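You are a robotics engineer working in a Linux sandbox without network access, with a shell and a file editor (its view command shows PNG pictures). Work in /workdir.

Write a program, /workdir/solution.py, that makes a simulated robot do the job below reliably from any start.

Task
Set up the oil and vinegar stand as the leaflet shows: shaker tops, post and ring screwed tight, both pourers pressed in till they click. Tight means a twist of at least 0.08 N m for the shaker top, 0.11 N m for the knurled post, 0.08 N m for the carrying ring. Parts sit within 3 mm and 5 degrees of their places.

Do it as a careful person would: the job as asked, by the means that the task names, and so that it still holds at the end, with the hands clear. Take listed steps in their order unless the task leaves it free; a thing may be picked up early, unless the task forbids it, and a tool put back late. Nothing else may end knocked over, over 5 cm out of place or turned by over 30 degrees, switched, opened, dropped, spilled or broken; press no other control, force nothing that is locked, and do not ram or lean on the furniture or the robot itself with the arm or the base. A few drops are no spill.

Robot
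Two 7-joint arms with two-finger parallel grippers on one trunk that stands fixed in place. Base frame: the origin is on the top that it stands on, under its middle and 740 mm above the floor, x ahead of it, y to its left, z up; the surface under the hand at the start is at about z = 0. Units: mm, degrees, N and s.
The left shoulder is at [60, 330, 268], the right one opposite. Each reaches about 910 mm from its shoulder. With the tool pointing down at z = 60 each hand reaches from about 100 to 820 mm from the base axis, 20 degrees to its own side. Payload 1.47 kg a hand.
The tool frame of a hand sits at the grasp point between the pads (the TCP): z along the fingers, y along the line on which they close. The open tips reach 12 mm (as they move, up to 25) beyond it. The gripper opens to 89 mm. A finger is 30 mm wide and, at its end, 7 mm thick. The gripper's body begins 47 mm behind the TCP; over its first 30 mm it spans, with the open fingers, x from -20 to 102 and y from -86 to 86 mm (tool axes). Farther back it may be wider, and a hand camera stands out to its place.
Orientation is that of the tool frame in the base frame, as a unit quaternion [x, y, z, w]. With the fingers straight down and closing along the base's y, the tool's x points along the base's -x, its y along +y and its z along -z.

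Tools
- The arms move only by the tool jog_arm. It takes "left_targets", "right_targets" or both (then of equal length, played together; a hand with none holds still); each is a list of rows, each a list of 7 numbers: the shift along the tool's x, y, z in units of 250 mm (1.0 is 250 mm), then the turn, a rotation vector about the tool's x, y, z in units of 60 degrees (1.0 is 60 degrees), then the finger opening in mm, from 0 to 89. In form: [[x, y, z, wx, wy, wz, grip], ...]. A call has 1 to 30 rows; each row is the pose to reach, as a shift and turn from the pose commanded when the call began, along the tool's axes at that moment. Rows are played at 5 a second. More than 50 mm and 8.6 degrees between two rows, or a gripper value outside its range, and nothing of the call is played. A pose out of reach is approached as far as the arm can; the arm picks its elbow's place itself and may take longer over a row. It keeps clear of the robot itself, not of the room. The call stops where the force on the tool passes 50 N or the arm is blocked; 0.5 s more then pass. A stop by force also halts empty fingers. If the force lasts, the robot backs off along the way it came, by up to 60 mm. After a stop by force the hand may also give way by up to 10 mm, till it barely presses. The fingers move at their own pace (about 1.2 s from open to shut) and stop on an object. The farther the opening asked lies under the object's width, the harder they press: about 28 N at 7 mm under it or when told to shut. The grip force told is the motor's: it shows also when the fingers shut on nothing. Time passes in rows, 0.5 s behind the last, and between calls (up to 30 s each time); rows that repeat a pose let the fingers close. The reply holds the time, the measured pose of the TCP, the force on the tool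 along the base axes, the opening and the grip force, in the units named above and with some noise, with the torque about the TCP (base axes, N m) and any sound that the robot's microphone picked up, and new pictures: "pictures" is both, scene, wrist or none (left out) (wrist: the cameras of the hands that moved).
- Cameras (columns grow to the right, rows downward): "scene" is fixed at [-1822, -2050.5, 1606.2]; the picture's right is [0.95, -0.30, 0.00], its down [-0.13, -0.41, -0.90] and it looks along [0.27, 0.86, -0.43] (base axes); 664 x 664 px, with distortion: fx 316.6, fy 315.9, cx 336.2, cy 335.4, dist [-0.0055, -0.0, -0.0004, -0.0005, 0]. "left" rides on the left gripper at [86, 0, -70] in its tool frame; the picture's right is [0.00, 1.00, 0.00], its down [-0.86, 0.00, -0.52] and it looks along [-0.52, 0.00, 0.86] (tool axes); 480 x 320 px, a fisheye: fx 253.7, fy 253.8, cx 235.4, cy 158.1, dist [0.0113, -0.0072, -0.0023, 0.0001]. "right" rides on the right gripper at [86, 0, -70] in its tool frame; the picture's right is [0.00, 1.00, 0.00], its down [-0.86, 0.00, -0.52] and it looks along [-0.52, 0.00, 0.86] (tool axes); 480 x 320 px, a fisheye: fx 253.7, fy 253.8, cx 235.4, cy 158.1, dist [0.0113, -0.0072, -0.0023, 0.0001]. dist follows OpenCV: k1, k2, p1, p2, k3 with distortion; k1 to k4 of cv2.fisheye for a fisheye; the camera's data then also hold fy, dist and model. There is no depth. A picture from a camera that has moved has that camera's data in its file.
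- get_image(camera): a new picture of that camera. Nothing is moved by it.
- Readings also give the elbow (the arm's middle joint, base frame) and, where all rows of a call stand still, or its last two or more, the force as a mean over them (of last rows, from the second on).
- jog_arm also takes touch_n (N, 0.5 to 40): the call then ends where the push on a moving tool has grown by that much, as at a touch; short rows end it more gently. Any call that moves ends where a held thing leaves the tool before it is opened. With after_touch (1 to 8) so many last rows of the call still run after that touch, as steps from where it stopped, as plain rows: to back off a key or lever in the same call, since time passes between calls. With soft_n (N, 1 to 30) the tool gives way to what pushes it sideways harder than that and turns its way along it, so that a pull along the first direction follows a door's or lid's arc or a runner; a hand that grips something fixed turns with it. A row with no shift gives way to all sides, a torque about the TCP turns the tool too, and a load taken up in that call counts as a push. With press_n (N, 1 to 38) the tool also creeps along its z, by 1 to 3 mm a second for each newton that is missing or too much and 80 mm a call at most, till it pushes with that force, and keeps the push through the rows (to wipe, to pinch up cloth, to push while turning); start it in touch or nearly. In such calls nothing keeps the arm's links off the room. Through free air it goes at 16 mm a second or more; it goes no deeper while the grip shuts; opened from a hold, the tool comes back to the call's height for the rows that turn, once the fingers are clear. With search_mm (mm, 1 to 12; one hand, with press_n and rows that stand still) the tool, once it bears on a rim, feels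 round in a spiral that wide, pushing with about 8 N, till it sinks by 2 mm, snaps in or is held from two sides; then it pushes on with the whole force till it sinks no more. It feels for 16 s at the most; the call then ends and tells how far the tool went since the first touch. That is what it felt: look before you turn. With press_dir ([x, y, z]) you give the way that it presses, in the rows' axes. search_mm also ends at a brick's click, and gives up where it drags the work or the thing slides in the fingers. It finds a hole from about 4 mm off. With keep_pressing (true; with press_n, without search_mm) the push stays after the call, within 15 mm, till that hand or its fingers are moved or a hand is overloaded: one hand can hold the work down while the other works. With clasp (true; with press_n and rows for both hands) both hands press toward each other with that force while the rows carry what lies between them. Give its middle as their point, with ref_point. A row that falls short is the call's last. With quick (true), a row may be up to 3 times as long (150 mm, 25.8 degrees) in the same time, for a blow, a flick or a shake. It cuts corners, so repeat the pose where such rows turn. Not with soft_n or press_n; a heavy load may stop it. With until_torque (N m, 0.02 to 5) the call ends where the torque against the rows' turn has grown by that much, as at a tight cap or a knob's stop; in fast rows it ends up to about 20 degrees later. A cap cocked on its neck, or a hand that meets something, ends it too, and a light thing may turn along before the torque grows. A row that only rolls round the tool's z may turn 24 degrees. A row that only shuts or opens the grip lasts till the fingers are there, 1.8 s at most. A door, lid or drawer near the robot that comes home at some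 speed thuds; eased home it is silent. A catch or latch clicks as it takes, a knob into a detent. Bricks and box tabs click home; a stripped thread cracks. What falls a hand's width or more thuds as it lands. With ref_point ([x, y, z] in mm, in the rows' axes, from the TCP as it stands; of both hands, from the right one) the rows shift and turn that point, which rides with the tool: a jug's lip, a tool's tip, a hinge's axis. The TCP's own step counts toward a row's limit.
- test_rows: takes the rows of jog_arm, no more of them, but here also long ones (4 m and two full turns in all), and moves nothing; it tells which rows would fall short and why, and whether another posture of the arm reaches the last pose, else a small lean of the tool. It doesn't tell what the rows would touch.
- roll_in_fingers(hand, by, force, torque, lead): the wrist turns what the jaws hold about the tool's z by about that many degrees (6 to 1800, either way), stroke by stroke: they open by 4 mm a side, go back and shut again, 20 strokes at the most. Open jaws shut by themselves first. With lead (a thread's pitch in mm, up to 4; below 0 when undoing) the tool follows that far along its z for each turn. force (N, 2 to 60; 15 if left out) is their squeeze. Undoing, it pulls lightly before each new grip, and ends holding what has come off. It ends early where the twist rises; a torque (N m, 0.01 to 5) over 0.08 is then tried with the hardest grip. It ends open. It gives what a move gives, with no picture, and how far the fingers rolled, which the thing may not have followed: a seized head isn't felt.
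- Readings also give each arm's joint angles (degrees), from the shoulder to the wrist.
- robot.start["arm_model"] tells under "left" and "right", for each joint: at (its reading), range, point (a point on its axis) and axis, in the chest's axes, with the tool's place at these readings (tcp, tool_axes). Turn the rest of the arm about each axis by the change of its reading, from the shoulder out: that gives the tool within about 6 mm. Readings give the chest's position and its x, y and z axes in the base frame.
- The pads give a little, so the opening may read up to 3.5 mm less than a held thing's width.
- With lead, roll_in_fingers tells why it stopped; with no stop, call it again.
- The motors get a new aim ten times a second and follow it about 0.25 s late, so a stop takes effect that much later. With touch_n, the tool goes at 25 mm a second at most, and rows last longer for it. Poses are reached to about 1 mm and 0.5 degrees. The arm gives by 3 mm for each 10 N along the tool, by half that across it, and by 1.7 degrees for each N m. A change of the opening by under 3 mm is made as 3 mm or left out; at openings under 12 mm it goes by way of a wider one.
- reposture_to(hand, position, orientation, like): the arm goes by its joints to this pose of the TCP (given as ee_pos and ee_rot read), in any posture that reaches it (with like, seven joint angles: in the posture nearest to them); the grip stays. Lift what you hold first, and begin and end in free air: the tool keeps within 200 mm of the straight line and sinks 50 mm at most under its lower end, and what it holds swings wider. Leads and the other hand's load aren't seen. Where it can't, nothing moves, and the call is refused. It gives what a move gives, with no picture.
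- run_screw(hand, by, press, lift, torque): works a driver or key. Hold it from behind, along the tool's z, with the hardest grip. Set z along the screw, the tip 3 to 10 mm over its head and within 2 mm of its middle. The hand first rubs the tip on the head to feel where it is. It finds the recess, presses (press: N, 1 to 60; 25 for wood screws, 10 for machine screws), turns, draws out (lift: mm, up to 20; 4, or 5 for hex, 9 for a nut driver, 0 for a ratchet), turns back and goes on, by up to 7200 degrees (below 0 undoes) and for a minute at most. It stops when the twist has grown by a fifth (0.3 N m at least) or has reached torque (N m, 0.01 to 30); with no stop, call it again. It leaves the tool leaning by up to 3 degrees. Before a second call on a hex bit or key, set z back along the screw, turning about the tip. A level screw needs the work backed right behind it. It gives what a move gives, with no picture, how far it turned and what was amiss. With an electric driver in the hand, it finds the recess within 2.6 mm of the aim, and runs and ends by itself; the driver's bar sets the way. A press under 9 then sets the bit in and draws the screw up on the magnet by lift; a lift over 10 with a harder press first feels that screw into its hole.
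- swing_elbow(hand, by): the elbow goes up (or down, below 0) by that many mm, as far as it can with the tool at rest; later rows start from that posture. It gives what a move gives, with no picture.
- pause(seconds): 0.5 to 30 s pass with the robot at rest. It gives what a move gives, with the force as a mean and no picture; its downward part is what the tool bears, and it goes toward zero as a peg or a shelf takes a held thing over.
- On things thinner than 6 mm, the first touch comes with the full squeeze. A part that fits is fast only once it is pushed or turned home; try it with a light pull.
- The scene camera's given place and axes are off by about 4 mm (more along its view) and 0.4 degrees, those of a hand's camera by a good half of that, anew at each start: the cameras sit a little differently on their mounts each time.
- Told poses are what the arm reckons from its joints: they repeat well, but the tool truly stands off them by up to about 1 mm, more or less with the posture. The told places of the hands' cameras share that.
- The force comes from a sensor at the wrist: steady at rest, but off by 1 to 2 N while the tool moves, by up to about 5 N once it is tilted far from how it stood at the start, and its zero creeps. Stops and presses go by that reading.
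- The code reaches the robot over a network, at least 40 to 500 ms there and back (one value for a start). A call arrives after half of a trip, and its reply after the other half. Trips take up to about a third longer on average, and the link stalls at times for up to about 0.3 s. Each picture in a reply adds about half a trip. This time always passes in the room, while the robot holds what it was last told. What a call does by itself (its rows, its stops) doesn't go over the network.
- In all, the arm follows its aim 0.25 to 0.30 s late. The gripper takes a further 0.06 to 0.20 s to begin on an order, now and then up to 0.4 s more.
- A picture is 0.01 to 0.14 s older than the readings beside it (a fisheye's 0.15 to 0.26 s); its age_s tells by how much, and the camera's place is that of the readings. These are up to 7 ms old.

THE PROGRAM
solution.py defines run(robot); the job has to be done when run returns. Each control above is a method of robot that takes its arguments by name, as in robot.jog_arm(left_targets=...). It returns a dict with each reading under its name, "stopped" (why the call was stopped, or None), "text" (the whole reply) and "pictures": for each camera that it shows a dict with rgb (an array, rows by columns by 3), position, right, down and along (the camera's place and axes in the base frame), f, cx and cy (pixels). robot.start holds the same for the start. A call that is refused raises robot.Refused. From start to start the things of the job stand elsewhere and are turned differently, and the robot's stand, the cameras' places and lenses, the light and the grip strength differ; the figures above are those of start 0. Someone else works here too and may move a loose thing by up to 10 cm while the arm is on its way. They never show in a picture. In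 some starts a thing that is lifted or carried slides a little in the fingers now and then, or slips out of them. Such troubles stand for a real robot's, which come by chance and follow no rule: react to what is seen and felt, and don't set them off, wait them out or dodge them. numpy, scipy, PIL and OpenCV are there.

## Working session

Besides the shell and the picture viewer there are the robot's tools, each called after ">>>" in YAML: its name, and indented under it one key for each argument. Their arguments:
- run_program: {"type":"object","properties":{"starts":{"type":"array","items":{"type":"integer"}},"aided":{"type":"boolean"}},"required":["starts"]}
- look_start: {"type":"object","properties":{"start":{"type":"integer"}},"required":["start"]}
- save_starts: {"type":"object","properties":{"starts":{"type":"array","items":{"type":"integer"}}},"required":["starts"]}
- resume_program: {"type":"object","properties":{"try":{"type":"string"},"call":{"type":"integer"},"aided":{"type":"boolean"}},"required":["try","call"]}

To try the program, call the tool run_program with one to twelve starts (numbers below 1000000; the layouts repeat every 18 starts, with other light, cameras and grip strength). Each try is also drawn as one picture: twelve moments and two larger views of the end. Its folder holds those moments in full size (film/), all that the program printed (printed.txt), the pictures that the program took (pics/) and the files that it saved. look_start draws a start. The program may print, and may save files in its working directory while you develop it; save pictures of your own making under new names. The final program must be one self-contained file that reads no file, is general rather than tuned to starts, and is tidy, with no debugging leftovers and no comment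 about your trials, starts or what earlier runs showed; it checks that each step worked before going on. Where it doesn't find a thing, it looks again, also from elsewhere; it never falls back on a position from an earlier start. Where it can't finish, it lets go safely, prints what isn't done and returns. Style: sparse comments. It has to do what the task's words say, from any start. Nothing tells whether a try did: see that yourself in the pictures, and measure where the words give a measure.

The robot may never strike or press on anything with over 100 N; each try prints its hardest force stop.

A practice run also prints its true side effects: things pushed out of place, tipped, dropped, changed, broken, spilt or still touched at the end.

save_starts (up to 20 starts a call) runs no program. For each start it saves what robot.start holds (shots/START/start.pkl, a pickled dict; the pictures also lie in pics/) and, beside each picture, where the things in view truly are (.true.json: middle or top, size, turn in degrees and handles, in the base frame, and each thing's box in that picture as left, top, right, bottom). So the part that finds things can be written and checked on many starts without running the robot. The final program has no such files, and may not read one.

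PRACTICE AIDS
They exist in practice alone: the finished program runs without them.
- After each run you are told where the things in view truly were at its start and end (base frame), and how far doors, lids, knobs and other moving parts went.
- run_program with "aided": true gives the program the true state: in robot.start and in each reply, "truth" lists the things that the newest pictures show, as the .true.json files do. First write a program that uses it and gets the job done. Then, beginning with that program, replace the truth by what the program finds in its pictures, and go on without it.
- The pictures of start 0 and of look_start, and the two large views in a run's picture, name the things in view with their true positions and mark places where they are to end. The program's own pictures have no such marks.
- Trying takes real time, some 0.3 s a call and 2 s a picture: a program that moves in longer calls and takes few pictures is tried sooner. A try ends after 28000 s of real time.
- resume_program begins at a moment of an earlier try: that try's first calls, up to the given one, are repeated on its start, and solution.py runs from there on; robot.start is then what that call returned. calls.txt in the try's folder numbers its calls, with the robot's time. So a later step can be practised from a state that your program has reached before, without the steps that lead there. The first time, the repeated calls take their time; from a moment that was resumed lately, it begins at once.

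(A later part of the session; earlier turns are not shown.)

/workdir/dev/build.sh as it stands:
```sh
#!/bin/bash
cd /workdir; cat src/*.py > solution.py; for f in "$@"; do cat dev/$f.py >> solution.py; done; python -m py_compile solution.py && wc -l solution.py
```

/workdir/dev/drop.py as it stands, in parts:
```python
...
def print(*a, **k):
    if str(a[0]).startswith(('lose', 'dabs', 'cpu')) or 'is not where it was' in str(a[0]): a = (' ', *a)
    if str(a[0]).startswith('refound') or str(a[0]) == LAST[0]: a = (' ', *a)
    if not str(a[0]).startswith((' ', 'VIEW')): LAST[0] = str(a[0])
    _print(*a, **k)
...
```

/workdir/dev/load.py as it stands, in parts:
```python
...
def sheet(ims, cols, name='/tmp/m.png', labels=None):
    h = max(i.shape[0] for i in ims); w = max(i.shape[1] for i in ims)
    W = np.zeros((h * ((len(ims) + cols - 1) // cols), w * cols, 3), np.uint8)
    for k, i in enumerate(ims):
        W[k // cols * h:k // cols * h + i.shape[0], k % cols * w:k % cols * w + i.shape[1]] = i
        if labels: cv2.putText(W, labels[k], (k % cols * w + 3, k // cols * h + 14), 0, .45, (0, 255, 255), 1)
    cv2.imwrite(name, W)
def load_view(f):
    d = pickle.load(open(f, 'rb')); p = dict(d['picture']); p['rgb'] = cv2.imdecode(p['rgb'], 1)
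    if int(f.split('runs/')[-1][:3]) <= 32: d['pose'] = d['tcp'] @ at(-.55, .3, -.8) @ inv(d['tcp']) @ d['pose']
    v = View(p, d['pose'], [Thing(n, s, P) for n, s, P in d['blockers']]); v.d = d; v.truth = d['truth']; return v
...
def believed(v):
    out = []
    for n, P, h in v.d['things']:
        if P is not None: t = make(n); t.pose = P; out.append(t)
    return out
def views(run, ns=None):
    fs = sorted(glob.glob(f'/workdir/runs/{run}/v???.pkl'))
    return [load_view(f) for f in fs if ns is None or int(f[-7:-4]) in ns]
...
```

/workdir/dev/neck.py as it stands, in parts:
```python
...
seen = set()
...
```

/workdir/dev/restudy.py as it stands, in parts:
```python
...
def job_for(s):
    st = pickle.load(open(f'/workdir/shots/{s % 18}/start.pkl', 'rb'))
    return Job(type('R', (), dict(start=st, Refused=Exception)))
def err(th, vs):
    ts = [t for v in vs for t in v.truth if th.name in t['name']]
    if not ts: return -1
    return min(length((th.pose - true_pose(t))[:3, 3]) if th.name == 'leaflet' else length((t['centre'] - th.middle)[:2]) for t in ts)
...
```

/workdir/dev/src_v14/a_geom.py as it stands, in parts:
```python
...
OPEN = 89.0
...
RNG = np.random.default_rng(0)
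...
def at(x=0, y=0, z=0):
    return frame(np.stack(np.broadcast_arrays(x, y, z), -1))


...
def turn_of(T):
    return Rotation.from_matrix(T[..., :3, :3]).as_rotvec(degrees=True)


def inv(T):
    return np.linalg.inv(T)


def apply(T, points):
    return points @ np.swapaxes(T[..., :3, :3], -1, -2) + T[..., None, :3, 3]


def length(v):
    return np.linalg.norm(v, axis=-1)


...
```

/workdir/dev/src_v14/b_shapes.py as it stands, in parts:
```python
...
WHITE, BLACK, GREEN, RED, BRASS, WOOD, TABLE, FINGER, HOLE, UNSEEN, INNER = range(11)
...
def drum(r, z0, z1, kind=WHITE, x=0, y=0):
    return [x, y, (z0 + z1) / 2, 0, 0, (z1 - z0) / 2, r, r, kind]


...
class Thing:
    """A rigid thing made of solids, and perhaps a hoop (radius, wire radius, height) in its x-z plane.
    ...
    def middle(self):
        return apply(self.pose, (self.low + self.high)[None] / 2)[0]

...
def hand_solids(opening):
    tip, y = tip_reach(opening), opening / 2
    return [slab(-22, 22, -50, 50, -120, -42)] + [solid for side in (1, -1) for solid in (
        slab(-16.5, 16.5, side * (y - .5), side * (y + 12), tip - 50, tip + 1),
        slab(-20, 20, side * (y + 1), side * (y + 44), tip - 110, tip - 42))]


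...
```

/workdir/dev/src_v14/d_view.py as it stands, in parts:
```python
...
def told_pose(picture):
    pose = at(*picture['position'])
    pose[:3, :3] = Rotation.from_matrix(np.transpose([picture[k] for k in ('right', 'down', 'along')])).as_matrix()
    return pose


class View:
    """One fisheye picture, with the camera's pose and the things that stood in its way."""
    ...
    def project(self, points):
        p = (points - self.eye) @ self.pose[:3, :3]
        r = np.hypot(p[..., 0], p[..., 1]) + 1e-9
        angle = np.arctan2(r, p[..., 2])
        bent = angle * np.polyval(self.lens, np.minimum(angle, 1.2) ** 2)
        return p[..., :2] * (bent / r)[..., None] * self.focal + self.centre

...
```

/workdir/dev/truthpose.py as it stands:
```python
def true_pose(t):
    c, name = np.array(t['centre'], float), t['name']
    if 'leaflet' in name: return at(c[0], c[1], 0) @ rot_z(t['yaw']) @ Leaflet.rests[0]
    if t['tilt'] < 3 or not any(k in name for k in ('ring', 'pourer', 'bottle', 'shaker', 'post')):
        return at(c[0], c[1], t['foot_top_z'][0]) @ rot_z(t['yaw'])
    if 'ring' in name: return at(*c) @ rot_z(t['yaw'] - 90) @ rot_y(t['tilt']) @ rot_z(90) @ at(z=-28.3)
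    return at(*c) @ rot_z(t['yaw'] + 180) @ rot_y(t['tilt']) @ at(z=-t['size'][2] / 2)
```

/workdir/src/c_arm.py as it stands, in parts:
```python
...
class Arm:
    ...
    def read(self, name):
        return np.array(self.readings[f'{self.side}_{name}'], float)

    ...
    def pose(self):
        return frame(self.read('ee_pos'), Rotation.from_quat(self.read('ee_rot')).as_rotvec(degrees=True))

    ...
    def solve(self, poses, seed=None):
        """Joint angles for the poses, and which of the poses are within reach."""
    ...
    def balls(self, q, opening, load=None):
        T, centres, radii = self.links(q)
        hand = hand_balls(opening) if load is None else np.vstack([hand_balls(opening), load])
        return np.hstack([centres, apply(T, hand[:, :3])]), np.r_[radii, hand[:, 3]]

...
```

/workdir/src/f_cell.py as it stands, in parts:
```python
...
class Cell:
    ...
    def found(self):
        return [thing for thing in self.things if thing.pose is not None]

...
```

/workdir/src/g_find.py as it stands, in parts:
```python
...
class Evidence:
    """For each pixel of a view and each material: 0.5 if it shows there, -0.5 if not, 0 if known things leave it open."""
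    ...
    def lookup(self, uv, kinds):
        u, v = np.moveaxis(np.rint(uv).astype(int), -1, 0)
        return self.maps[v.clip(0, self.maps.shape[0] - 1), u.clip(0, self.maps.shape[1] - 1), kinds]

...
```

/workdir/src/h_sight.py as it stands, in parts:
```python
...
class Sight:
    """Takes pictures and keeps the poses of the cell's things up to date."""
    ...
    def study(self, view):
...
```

```bash
cd /workdir && dev/build.sh; grep -v "^  [0-9]" runs/101_start142/log.txt | cut -c1-220 | head -70
```

```text
1911 solution.py
    cal 0.62 [ 4.9 -1.9 -5.1]
    cal 0.62 [ 4.9 -1.9 -5.1]
    cal 0.62 [ 4.9 -1.9 -5.1]
    cal 0.6 [-0.4 -1.7 -1.8]
    cal 0.6 [-0.4 -1.7 -1.8]
    cal 0.6 [-0.4 -1.7 -1.8]
    cal 0.63 [ 4.9 -1.9 -5.1]
    cal 0.64 [ 4.9 -1.9 -5.1]
    cal 0.63 [ 4.9 -1.9 -5.1]
VIEW 1 fold_arms left cpu 0
    cal 0.56 [-0.4 -1.7 -1.8]
    cal 0.56 [-0.4 -1.7 -1.8]
    cal 0.57 [-0.4 -1.7 -1.8]
VIEW 2 fold_arms right cpu 1
  found plinth 2 0.93 [451.   -5.9  20.1] 0.0 truth [450.0, -5.0, 20.0] -180.0 0 err [ 1.  -0.9  0.1]
  found block 2 0.86 [210.6 -57.3  10. ] 0.0 truth [209.0, -57.0, 10.0] -179.0 0 err [ 1.6 -0.3  0. ]
  found knurled post 2 0.91 [270.3 -57.   74.8] 0.0 truth [269.0, -56.0, 75.0] -179.0 0 err [ 1.3 -1.  -0.2]
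    cal 0.59 [-0.4 -1.7 -1.9]
    cal 0.59 [-0.4 -1.7 -1.9]
    cal 0.59 [-0.4 -1.7 -1.9]
VIEW 3 search right cpu 3
    cal 0.6 [-0.4 -1.7 -1.9]
    cal 0.59 [-0.4 -1.7 -1.9]
    cal 0.6 [-0.4 -1.7 -1.9]
VIEW 4 search right cpu 5
  found vinegar bottle 4 0.63 [630.9 -97.   58. ] 0.0 truth [631.0, -97.0, 58.0] -83.0 0 err [-0.1 -0.   0. ]
  found pepper shaker 4 0.64 [744.8  -1.6  28.9] 0.0 truth [750.0, -2.0, 29.0] -121.0 0 err [-5.2  0.4 -0.1]
  found carrying ring 4 0.86 [ 530.3 -139.8    6.7] 98.0 truth [529.0, -140.0, 7.0] 77.0 98 err [ 1.3  0.2 -0.3]
    cal 0.6 [-0.4 -1.7 -1.9]
    cal 0.6 [-0.4 -1.7 -1.9]
    cal 0.6 [-0.4 -1.7 -1.9]
VIEW 5 search right cpu 7
  found leaflet 5 0.88 [ 559.8 -338.   102.5] 30.0 truth [559.0, -318.0, 133.0] 179.0 0 err [0.9 0.4 0. ]
  found oil bottle 5 0.73 [574.7 182.9  58. ] 0.0 truth [574.0, 184.0, 58.0] 34.0 0 err [ 0.7 -1.1  0. ]
VIEW 6 search right cpu 9
  found salt shaker 6 0.73 [ 805.2 -126.5   28.9] 0.0 truth [804.0, -127.0, 29.0] 159.0 0 err [ 1.2  0.5 -0.1]
  found pourer 6 0.83 [253.5  77.3  11. ] 90.0 truth [252.0, 78.0, 11.0] -40.0 90 err [ 1.5 -0.7 -0. ]
  found pourer 6 0.84 [ 445.1 -173.7   11. ] 90.0 truth [443.0, -174.0, 11.0] -1.0 90 err [ 2.1  0.3 -0. ]
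  found shaker top 6 0.86 [506.8 138.6   8.3] 0.0 truth [506.0, 138.0, 9.0] 175.0 0 err [ 0.8  0.6 -0.7]
  found shaker top 6 0.84 [ 287.  -181.6    8.3] 0.0 truth [285.0, -181.0, 9.0] -38.0 0 err [ 2.  -0.6 -0.7]
VIEW 7 pick right cpu 11
    fit salt shaker 0.96 moved [-0.4  0.3  0. ] [0.  0.  0.7] truth [804.0, -127.0, 29.0] 159.0 0 err [ 0.8  0.8 -0.1]
VIEW 8 bring_over right cpu 11
    fit salt shaker 0.77 moved [ 0.3 -0.4  0.2] [-0.1  0.1  0. ] truth [497.0, 30.0, 89.0] 90.0 0 err [ 0.1 -0.2  0.7]
    fit plinth 0.88 moved [-1.   0.7 -0.2] [0.  0.  0.2] truth [450.0, -5.0, 20.0] -180.0 0 err [ 0.  -0.1 -0.1]
  dab salt shaker h 0.1 fit 0.3
VIEW 9 check_seated right cpu 12
    fit plinth 0.89 moved [ 0.1  0.2 -0.3] [0.  0.  0.1] truth [450.0, -5.0, 20.0] -180.0 0 err [ 0.1  0.  18.2]
    fit salt shaker 0.87 moved [0.1 0.1 0.3] [-0.3 -0.2 -0.4] truth [496.0, 31.0, 49.0] 90.0 0 err [-0.4  0.5  0. ]
VIEW 10 pick right cpu 12
    fit pepper shaker 0.74 moved [5.  0.2 0. ] [  0.    0.  -23.1] truth [750.0, -2.0, 29.0] -121.0 0 err [-0.2  0.6 -0.1]
VIEW 11 pick right cpu 13
    fit pepper shaker 0.82 moved [ 0.5 -0.2  0. ] [0.  0.  0.2] truth [750.0, -2.0, 29.0] -121.0 0 err [ 0.3  0.5 -0.1]
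VIEW 12 bring_over right cpu 13
    fit pepper shaker 0.65 moved [ 0.2  0.3 -0.1] [-0.  -0.  -0.1] truth [405.0, 30.0, 89.0] 0.0 0 err [-0.1  1.2  0.1]
    fit pepper shaker 0.64 moved [8.  0.3 2.1] [ 0.   1.  -0.1] truth [405.0, 30.0, 89.0] 0.0 0 err [ 0.2  1.1 -0.7]
    fit pepper shaker 0.49 moved [-1.4  0.3  9.5] [-0.  15.4 -0.2] truth [405.0, 30.0, 89.0] 0.0 0 err [-2.   1.1 -2.4]
    fit pepper shaker 0.68 moved [0.3 0.3 2.1] [ 0.   0.5 -0.1] truth [405.0, 30.0, 89.0] 0.0 0 err [ 0.3  1.1 -0.8]
    fit pepper shaker 0.65 moved [0.3 0.3 9.3] [0.  1.2 0. ] truth [405.0, 30.0, 89.0] 0.0 0 err [ 0.6  1.1 -1.5]
    fit pepper shaker 0.66 moved [-7.6  0.3  1.7] [ 0.   0.9 -0. ] truth [405.0, 30.0, 89.0] 0.0 0 err [ 0.5  1.1 -1.2]
    fit pepper shaker 0.48 moved [-17.  -0.   8.] [-0.1 15.8 -0.1] truth [405.0, 30.0, 89.0] 0.0 0 err [-1.4  0.9 -3.9]
    fit plinth 0.87 moved [-0.6  0.9 -0.2] [ 0.   0.  -0.2] truth [450.0, -5.0, 20.0] -180.0 0 err [-0.4  0.9 18.3]
  dab pepper shaker h 0.3 fit 0.2
VIEW 13 check_seated right cpu 14
    fit plinth 0.81 moved [ 0.1  0.  -0.4] [0.  0.  0.1] truth [450.0, -5.0, 20.0] -180.0 0 err [-0.4  1.  18.1]
    fit pepper shaker 0.8 moved [ 0.3 -0.1 -1. ] [ 0.2 -0.1  0.1] truth [404.0, 31.0, 49.0] 0.0 0 err [ 0.4  1.1 -1.4]
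VIEW 14 pick right cpu 15
    fit plinth 0.82 moved [ 0.2 -0.6  0. ] [0.  0.  0.1] truth [450.0, -5.0, 20.0] -180.0 0 err [-0.1  0.3 18.1]
    fit oil bottle 0.67 moved [-0.2  1.7  0. ] [ 0.  0. -0.] truth [574.0, 184.0, 58.0] 34.0 0 err [0.5 0.6 0. ]
    fit shaker top 0.67 moved [-0.9  0.8  0. ] [0. 0. 0.] truth [506.0, 138.0, 9.0] 175.0 0 err [-0.2  1.4 -0.7]
```

```bash
cd /workdir && export OMP_NUM_THREADS=1 && cat > dev/re142.py <<'EOF'
__name__ = 'x'; exec(open('/workdir/dev/restudy.py').read())
ref = views('101_start142', [1, 2, 3, 4, 5, 6])
fix = {v.d['side']: (inv(told_pose(v.d['picture'])) @ v.pose, inv(v.pose) @ v.d['tcp']) for v in ref}
d = '/workdir/runs/099_start142/pics/'
fs = sorted(f for f in glob.glob(d + '*.png') if 'scene' not in f)[4:int(sys.argv[1]) + 4]
for seed in range(int(sys.argv[2])):
    RNG.bit_generator.state = np.random.default_rng(seed).bit_generator.state
    job = job_for(142); cell, sight = job.cell, job.sight
    vs = views('101_start142', [1, 2])
    for f in fs:
        p = json.load(open(f[:-4] + '.json')); p['rgb'] = cv2.imread(f)[..., ::-1].copy(); a, b = fix[f[:-4].split('_')[-1]]
        vs.append(View(p, told_pose(p) @ a, [Thing('hand', hand_solids(OPEN), told_pose(p) @ a @ b), cell.trunk]))
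    line = {}
    for n, v in enumerate(vs):
        v.evidence = Evidence(v, cell.found()); sight.study(v)
        for th in cell.found(): line.setdefault(th, n + 1)
        if len(cell.found()) == len(cell.things): break
    print(seed, n + 1, [(th.name, line.get(th), th.middle.round() if th in line else None) for th in cell.things if isinstance(th, Shaker) or th not in line or err(th, ref) > 9], flush=True)
EOF
timeout 500 python dev/re142.py 12 3
```

```text
0 12 [('salt shaker', 7, array([ 806., -126.,   29.])), ('pepper shaker', 6, array([750.,  -2.,  29.]))]
1 12 [('salt shaker', 10, array([ 806., -127.,   29.])), ('pepper shaker', 6, array([750.,  -2.,  29.]))]
2 12 [('salt shaker', 7, array([ 806., -127.,   29.])), ('pepper shaker', 6, array([750.,  -2.,  29.]))]
```

```bash
cd /workdir && export OMP_NUM_THREADS=1 && cat > dev/dark.py <<'EOF'
exec(open('/workdir/dev/load.py').read())
out = []; seen = set()
for d in sorted(glob.glob('/workdir/runs/[01][05-9]*'))[::-1]:
    st = d.split('start')[-1]
    fs = sorted(glob.glob(d + '/v???.pkl'))
    if st in seen or len(fs) < 15 or int(os.path.basename(d)[:3]) < 50: continue
    seen.add(st)
    for f in fs[:16]:
        dd = pickle.load(open(f, 'rb'))
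        if dd['why'] != 'pick': continue
        v = load_view(f); things = believed(v); e = Evidence(v, []) 
        for sh in [t for t in things if isinstance(t, Shaker) and t.pose[2, 3] < 5]:
            if length(sh.middle - (dd['tcp'] @ at(z=75))[:3, 3]) > 40: continue
            uv = v.project(apply(sh.pose, sh.skin))
            out.append(('pepper' in sh.name, np.mean(e.lookup(uv, BLACK) > .2), np.mean(e.lookup(uv, WHITE) > .2), int(st)))
out = np.array(out)
for k in 0, 1:
    a = out[out[:, 0] == k]; print(k, len(a), 'black', np.percentile(a[:, 1], [0, 5, 25, 50, 75, 95, 100]), 'white', np.percentile(a[:, 2], [0, 5, 25, 50, 75, 95, 100]))
EOF
timeout 500 python dev/dark.py
```

```text
0 26 black [0. 0. 0. 0. 0. 0. 0.] white [0.36 0.4  0.6  0.77 0.82 0.91 0.94]
1 29 black [0.   0.14 0.53 0.64 0.75 0.86 0.94] white [0.   0.   0.   0.02 0.11 0.16 0.22]
```

```bash
cd /workdir && export OMP_NUM_THREADS=1 && python - <<'EOF'
exec(open('/workdir/dev/load.py').read())
fs = sorted(f for f in glob.glob(f'/workdir/runs/099_start142/pics/*.png') if 'scene' not in f)
fs=fs[14:38]
sheet([cv2.resize(cv2.imread(f),(320,213),interpolation=cv2.INTER_AREA) for f in fs],6,labels=[os.path.basename(f) for f in fs])
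EOF
sed -i 's/print(seed, n + 1, .*/print(seed, n + 1, [(th.name, line.get(th), th.middle.round() if th in line and (isinstance(th, Shaker) or err(th, ref) > 9) else "") for th in cell.things], flush=True)/' dev/re142.py; sed -i 's/for seed in range(int(sys.argv\[2\])):/for seed in range(int(sys.argv[2]), int(sys.argv[3])):/' dev/re142.py
(timeout 550 python dev/re142.py 4 3 12 > /tmp/r1.txt &  timeout 550 python dev/re142.py 4 12 21 > /tmp/r2.txt; wait); cat /tmp/r1.txt /tmp/r2.txt | sed "s/, ''//g; s/array//g; s/'//g" | cut -c1-330
```

```text
3 6 [(plinth, 2), (leaflet, None), (block, 2), (oil bottle, 5), (vinegar bottle, 4), (salt shaker, None), (pepper shaker, 6, ([750.,  -2.,  29.])), (knurled post, 2), (carrying ring, 4), (pourer, None), (pourer, None), (shaker top, None), (shaker top, None)]
4 6 [(plinth, 2), (leaflet, None), (block, 2), (oil bottle, 5), (vinegar bottle, 4), (salt shaker, None), (pepper shaker, 6, ([750.,  -2.,  29.])), (knurled post, 2), (carrying ring, 4), (pourer, None), (pourer, None), (shaker top, None), (shaker top, None)]
5 6 [(plinth, 2), (leaflet, None), (block, 2), (oil bottle, 5), (vinegar bottle, 4), (salt shaker, None), (pepper shaker, 6, ([750.,  -2.,  29.])), (knurled post, 2), (carrying ring, 4), (pourer, None), (pourer, None), (shaker top, None), (shaker top, None)]
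6 6 [(plinth, 2), (leaflet, None), (block, 2), (oil bottle, 5), (vinegar bottle, 4), (salt shaker, None), (pepper shaker, 6, ([750.,  -2.,  29.])), (knurled post, 2), (carrying ring, 4), (pourer, None), (pourer, None), (shaker top, None), (shaker top, None)]
7 6 [(plinth, 2), (leaflet, None), (block, 2), (oil bottle, 5), (vinegar bottle, 4), (salt shaker, None), (pepper shaker, 6, ([750.,  -2.,  29.])), (knurled post, 2), (carrying ring, 4), (pourer, None), (pourer, None), (shaker top, None), (shaker top, None)]
8 6 [(plinth, 2), (leaflet, None), (block, 2), (oil bottle, 5), (vinegar bottle, 4), (salt shaker, 6, ([ 805., -126.,   29.])), (pepper shaker, 6, ([750.,  -2.,  29.])), (knurled post, 2), (carrying ring, 4), (pourer, 6), (pourer, 6), (shaker top, 6), (shaker top, 6)]
9 6 [(plinth, 2), (leaflet, None), (block, 2), (oil bottle, 5), (vinegar bottle, 4), (salt shaker, None), (pepper shaker, 6, ([750.,  -2.,  29.])), (knurled post, 2), (carrying ring, 4), (pourer, None), (pourer, None), (shaker top, None), (shaker top, None)]
10 6 [(plinth, 2), (leaflet, None), (block, 2), (oil bottle, 5), (vinegar bottle, 4), (salt shaker, None), (pepper shaker, 6, ([750.,  -2.,  29.])), (knurled post, 2), (carrying ring, 4), (pourer, None), (pourer, None), (shaker top, None), (shaker top, None)]
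11 6 [(plinth, 2), (leaflet, None), (block, 2), (oil bottle, 5), (vinegar bottle, 4), (salt shaker, None), (pepper shaker, 6, ([750.,  -2.,  29.])), (knurled post, 2), (carrying ring, 4), (pourer, None), (pourer, None), (shaker top, None), (shaker top, None)]
12 6 [(plinth, 2), (leaflet, None), (block, 2), (oil bottle, 5), (vinegar bottle, 4), (salt shaker, 6, ([ 806., -126.,   29.])), (pepper shaker, 6, ([750.,  -2.,  29.])), (knurled post, 2), (carrying ring, 4), (pourer, 6), (pourer, 6), (shaker top, 6), (shaker top, 6)]
13 6 [(plinth, 2), (leaflet, None), (block, 2), (oil bottle, 5), (vinegar bottle, 4), (salt shaker, None), (pepper shaker, 6, ([750.,  -2.,  29.])), (knurled post, 2), (carrying ring, 4), (pourer, None), (pourer, None), (shaker top, None), (shaker top, None)]
14 6 [(plinth, 2), (leaflet, None), (block, 2), (oil bottle, 5), (vinegar bottle, 4), (salt shaker, None), (pepper shaker, 6, ([750.,  -2.,  29.])), (knurled post, 2), (carrying ring, 4), (pourer, None), (pourer, None), (shaker top, None), (shaker top, None)]
15 6 [(plinth, 2), (leaflet, None), (block, 2), (oil bottle, 5), (vinegar bottle, 4), (salt shaker, None), (pepper shaker, 6, ([750.,  -2.,  29.])), (knurled post, 2), (carrying ring, 4), (pourer, None), (pourer, None), (shaker top, None), (shaker top, None)]
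16 6 [(plinth, 2), (leaflet, None), (block, 2), (oil bottle, 5), (vinegar bottle, 4), (salt shaker, None), (pepper shaker, 6, ([750.,  -2.,  29.])), (knurled post, 2), (carrying ring, 4), (pourer, None), (pourer, None), (shaker top, None), (shaker top, None)]
17 6 [(plinth, 2), (leaflet, None), (block, 2), (oil bottle, 5), (vinegar bottle, 4), (salt shaker, None), (pepper shaker, 6, ([750.,  -2.,  29.])), (knurled post, 2), (carrying ring, 4), (pourer, None), (pourer, None), (shaker top, None), (shaker top, None)]
18 6 [(plinth, 2), (leaflet, None), (block, 2), (oil bottle, 5), (vinegar bottle, 4), (salt shaker, None), (pepper shaker, 6, ([750.,  -2.,  29.])), (knurled post, 2), (carrying ring, 4), (pourer, None), (pourer, None), (shaker top, None), (shaker top, None)]
19 6 [(plinth, 2), (leaflet, None), (block, 2), (oil bottle, 5), (vinegar bottle, 4), (salt shaker, None), (pepper shaker, 6, ([750.,  -2.,  29.])), (knurled post, 2), (carrying ring, 4), (pourer, None), (pourer, None), (shaker top, None), (shaker top, None)]
20 6 [(plinth, 2), (leaflet, None), (block, 2), (oil bottle, 5), (vinegar bottle, 4), (salt shaker, None), (pepper shaker, 6, ([750.,  -2.,  29.])), (knurled post, 2), (carrying ring, 4), (pourer, None), (pourer, None), (shaker top, None), (shaker top, None)]
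```

View /tmp/m.png

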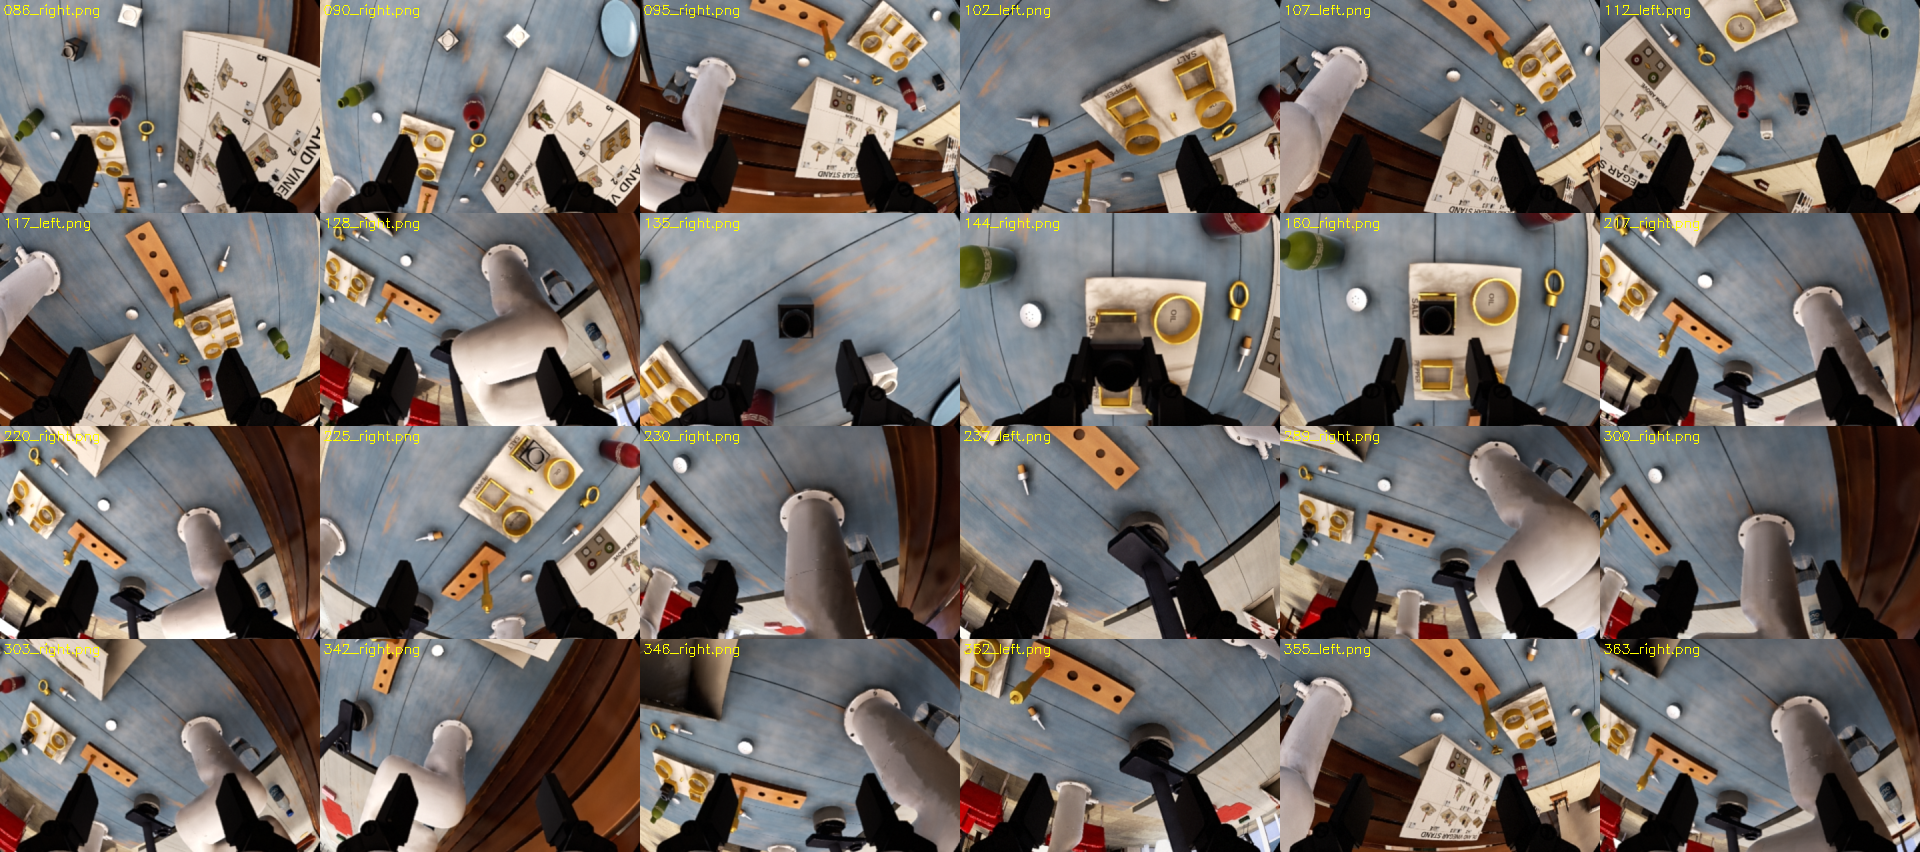

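```bash
cd /workdir && export OMP_NUM_THREADS=1 && cat > dev/re142.py <<'EOF'
__name__ = 'x'; exec(open('/workdir/dev/restudy.py').read())
ref = views('101_start142', [1, 2, 3, 4, 5, 6])
fix = {v.d['side']: (inv(told_pose(v.d['picture'])) @ v.pose, inv(v.pose) @ v.d['tcp']) for v in ref}
d = '/workdir/runs/099_start142/pics/'
fs = sorted(f for f in glob.glob(d + '*.png') if 'scene' not in f)[2:int(sys.argv[1]) + 2]
_verify = Sight.verify
def verify(self, thing, pose, evidence, lean):
    r = _verify(self, thing, pose, evidence, lean)
    if os.environ.get('V') and any(k in thing.name for k in os.environ['V'].split(',')):
        print('   ', len(self.evidence), thing.name, [self.evidence.index(e) + 1 for e in evidence], round(r[0], 2), round(LAST[0], 2), r[1][:3, 3].round(), turn_of(r[1])[2].round())
    return r
Sight.verify = verify
_fit = fit; LAST = [0]
def fit(*a, **k):
    LAST[0] = _fit(*a, **k); return LAST[0]
for seed in range(int(sys.argv[2]), int(sys.argv[3])):
    RNG.bit_generator.state = np.random.default_rng(seed).bit_generator.state
    job = job_for(142); cell, sight = job.cell, job.sight
    line = {}
    for n, f in enumerate(fs):
        side = f[:-4].split('_')[-1]; arm = cell.arms[side == 'right']
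        p = json.load(open(f[:-4] + '.json')); p['rgb'] = cv2.imread(f)[..., ::-1].copy(); a, b = fix[side]; tcp = told_pose(p) @ a @ b
        blockers = [Thing('hand', hand_solids(OPEN), tcp), cell.trunk]
        for each in cell.arms:
            centres, radii = each.balls(arm.solve(tcp)[0] if each is arm else each.parked[None], OPEN)
            solids = [drum(r, z - r, z + r, WHITE, x, y) for (x, y, z), r in zip(centres[0], radii)]
            blockers.append(Thing('arm', solids[:14] if each is arm else solids, at()))
        v = View(p, told_pose(p) @ a, blockers)
        v.evidence = Evidence(v, cell.found()); sight.study(v)
        for th in cell.found(): line.setdefault(th, n + 1)
        if len(cell.found()) == len(cell.things): break
    print(seed, n + 1, *[f'{th.name}@{line.get(th)}' + (str(th.middle.round()) if th in line and err(th, ref) > 9 else '') for th in cell.things], flush=True)
EOF
(V=salt,pepper,leaflet timeout 500 python dev/re142.py 20 0 1 > /tmp/r1.txt &  timeout 300 python dev/re142.py 14 1 5 > /tmp/r2.txt; wait); cat /tmp/r2.txt; awk '!s[$1 $2 $NF $(NF-1) $(NF-2)]++' /tmp/r1.txt | head -120
```

```text
1 13 plinth@2 leaflet@13 block@2 oil bottle@5 vinegar bottle@4 salt shaker@10 pepper shaker@6 knurled post@2 carrying ring@4 pourer@10 pourer@10 shaker top@10 shaker top@10
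2 13 plinth@2 leaflet@13 block@2 oil bottle@5 vinegar bottle@4 salt shaker@7 pepper shaker@6 knurled post@2 carrying ring@4 pourer@7 pourer@7 shaker top@7 shaker top@7
3 12 plinth@2 leaflet@12 block@2 oil bottle@5 vinegar bottle@4 salt shaker@7 pepper shaker@6 knurled post@2 carrying ring@4 pourer@7 pourer@7 shaker top@7 shaker top@7
4 14 plinth@2 leaflet@None block@2 oil bottle@5 vinegar bottle@4 salt shaker@8 pepper shaker@6 knurled post@2 carrying ring@4 pourer@8 pourer@8 shaker top@8 shaker top@8
    2 leaflet [1, 2] 0 0.75 [ 560. -225.   -0.] 173.0
    2 leaflet [1, 2] 0 0.76 [ 561. -226.    0.] 173.0
    2 leaflet [1, 2] 0 0.16 [ 229. -319.    0.] 26.0
    2 leaflet [1, 2] 0 0.12 [ 195. -213.    0.] 172.0
    2 leaflet [1, 2] 0 0.08 [ 229. -339.   -0.] 35.0
    2 leaflet [1, 2] 0 0.14 [ 220. -326.    0.] 30.0
    2 leaflet [1, 2] 0 0.79 [ 560. -224.   -0.] 173.0
    2 salt shaker [1, 2] 0 0.24 [ 367. -244.    0.] -97.0
    2 salt shaker [1, 2] 0 0.24 [ 367. -245.    0.] -97.0
    2 salt shaker [1, 2] 0 0.15 [ 372. -245.    0.] -79.0
    3 leaflet [1, 2, 3] 0 0.63 [ 558. -223.    0.] 174.0
    3 leaflet [1, 2, 3] 0 0.16 [  94. -167.   -0.] 173.0
    3 leaflet [1, 2, 3] 0 0.22 [ 199. -231.    0.] -171.0
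    3 leaflet [1, 2, 3] 0 0.67 [ 558. -224.   -0.] 174.0
    3 leaflet [1, 2] 0 0.78 [ 560. -224.   -0.] 173.0
    3 leaflet [1, 2] 0 0.75 [ 560. -225.    0.] 173.0
    3 salt shaker [1, 2, 3] 0 0.16 [ 363. -246.    0.] 104.0
    3 salt shaker [2, 3] 0 0.27 [ 364. -398.    0.] 0.0
    3 salt shaker [1, 2, 3] 0 0.21 [ 408. -242.   -0.] 161.0
    3 salt shaker [2, 3] 0 0.17 [ 388. -398.    0.] -92.0
    4 leaflet [1, 2, 3, 4] 0 0.66 [ 558. -223.    0.] 174.0
    4 leaflet [1, 2, 3, 4] 0 0.21 [ 543. -192.    0.] -164.0
    4 leaflet [2, 3, 4] 0 0.28 [ 331. -220.    0.] 173.0
    4 leaflet [1, 2, 3, 4] 0 0.11 [ 184. -216.   -0.] 172.0
    4 leaflet [1, 2, 4] 0 0.69 [ 560. -224.    0.] 173.0
    4 leaflet [1, 2, 3, 4] 0 0.64 [ 559. -224.   -0.] 173.0
    4 salt shaker [1, 2, 3, 4] 0 0.17 [ 397. -246.    0.] -174.0
    4 salt shaker [1, 2, 3, 4] 0 0.15 [ 396. -245.    0.] -175.0
    4 salt shaker [3, 4] 0 0.23 [ 697. -253.    0.] 70.0
    4 salt shaker [3, 4] 0 0.19 [ 549. -248.   -0.] 95.0
    4 pepper shaker [3, 4] 0 0.31 [735. -23.  -0.] 154.0
    4 pepper shaker [3, 4] 0 0.4 [737. -24.   0.] 152.0
    4 pepper shaker [3, 4] 0 0.48 [735. -22.   0.] 51.0
    4 pepper shaker [3, 4] 0 0.34 [736. -25.  -0.] 155.0
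    5 leaflet [1, 2, 3, 4, 5] 0 0.69 [ 559. -224.    0.] 173.0
    5 leaflet [1, 2, 3, 4, 5] 0 0.31 [ 554. -213.    0.] -172.0
    5 leaflet [2, 3, 4, 5] 0 0.41 [ 347. -221.    0.] 173.0
    5 leaflet [3, 4, 5] 0 0.72 [ 766. -225.    0.] -174.0
    5 salt shaker [1, 2, 3, 4, 5] 0 0.19 [ 372. -241.   -0.] 114.0
    5 salt shaker [3, 4, 5] 0 0.31 [ 696. -242.    0.] 85.0
    5 salt shaker [3, 4, 5] 0 0.16 [ 531. -237.   -0.] -13.0
    5 salt shaker [3, 4, 5] 0 0.17 [ 572. -241.    0.] 95.0
    5 salt shaker [2, 5] 0 0.14 [ 338. -399.    0.] 177.0
    6 leaflet [1, 2, 3, 4, 5, 6] 0 0.27 [ 553. -202.    0.] -169.0
    6 leaflet [1, 2, 3, 4, 5, 6] 0 0.23 [ 549. -203.    0.] -169.0
    6 leaflet [1, 2, 3, 4, 5, 6] 0 0.24 [ 200. -219.    0.] -174.0
    6 leaflet [4, 5, 6] 0 0.29 [ 839. -193.    0.] -165.0
    6 salt shaker [1, 2, 3, 4, 5, 6] 0 0.17 [ 364. -246.    0.] 97.0
    6 salt shaker [3, 4, 5, 6] 0 0.23 [ 706. -243.    0.] 88.0
    6 salt shaker [3, 5, 6] 0.57 0.57 [ 806. -127.    0.] 2.0
    6 salt shaker [3, 5, 6] 0 0.23 [ 755. -245.    0.] 91.0
    6 salt shaker [1, 2, 3, 6] 0 0.15 [ 367. -284.   -0.] 76.0
    6 pepper shaker [3, 4, 6] 0.81 0.81 [750.  -2.   0.] -31.0
    6 pepper shaker [3, 4, 6] 0.81 0.81 [750.  -2.  -0.] -31.0
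    6 pepper shaker [3, 4, 6] 0.82 0.82 [750.  -2.  -0.] -30.0
    7 leaflet [2, 3, 4, 5, 6] 0 0.13 [ 515. -191.   -0.] -157.0
    7 leaflet [2, 3, 4, 5, 6] 0 0.2 [ 428. -206.    0.] 169.0
    7 leaflet [1, 2, 3, 4, 5, 6] 0 0.15 [ 200. -197.   -0.] 167.0
    7 leaflet [1, 2, 3, 4, 5] 0 0.1 [ 230. -342.    0.] 36.0
    7 salt shaker [2, 7] 0 0.16 [-115.  322.    0.] 130.0
    7 salt shaker [6, 7] 0 0.12 [227. 373.  -0.] -121.0
    7 salt shaker [3, 5, 6] 0.64 0.64 [ 806. -127.    0.] -4.0
    8 leaflet [1, 2, 3, 4, 5, 6, 8] 0 0.67 [ 559. -224.    0.] 173.0
    8 leaflet [2, 3, 4, 5, 8] 0 0.41 [ 348. -220.   -0.] 173.0
    8 leaflet [1, 2, 5, 8] 0 0.14 [ 217. -314.    0.] 27.0
    9 leaflet [1, 2, 3, 4, 5, 6, 8] 0 0.27 [ 583. -260.    0.] 162.0
    9 leaflet [1, 2, 3, 4, 5, 6, 8] 0 0.19 [ 197. -209.    0.] 170.0
    9 leaflet [1, 2, 3, 4, 5, 6, 8] 0 0.27 [ 200. -208.    0.] 171.0
    9 leaflet [5, 6, 8] 0 0.34 [ 517. -293.    0.] 21.0
    10 leaflet [1, 2, 3, 4, 5, 6, 8] 0 0.66 [ 559. -224.   -0.] 173.0
    10 leaflet [2, 3, 5, 6, 10] 0 0.09 [ 174. -205.   -0.] 170.0
    11 leaflet [1, 2, 3, 4, 5, 6, 8, 11] 0 0.64 [ 563. -224.    0.] 173.0
    11 leaflet [1, 2, 3, 4, 5, 6, 8, 11] 0 0.63 [ 562. -224.   -0.] 173.0
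    11 leaflet [3, 4, 5, 6, 8, 11] 0 0.31 [ 887. -271.    0.] 161.0
    11 leaflet [3, 4, 5, 6, 8, 11] 0 0.36 [ 856. -287.    0.] 157.0
    12 leaflet [1, 2, 3, 4, 5, 6, 8, 11, 12] 0 0.72 [ 562. -223.    0.] 174.0
    12 leaflet [1, 2, 3, 4, 5, 6, 8, 11, 12] 0.74 0.74 [ 562. -223.    0.] 173.0
    12 leaflet [3, 4, 5, 6, 8, 11, 12] 0 0.3 [ 887. -288.    0.] 157.0
    12 leaflet [3, 4, 5, 6, 8, 11, 12] 0 0.28 [ 885. -268.    0.] 161.0
0 12 plinth@2 leaflet@12 block@2 oil bottle@5 vinegar bottle@4 salt shaker@7 pepper shaker@6 knurled post@2 carrying ring@4 pourer@7 pourer@7 shaker top@7 shaker top@7
```

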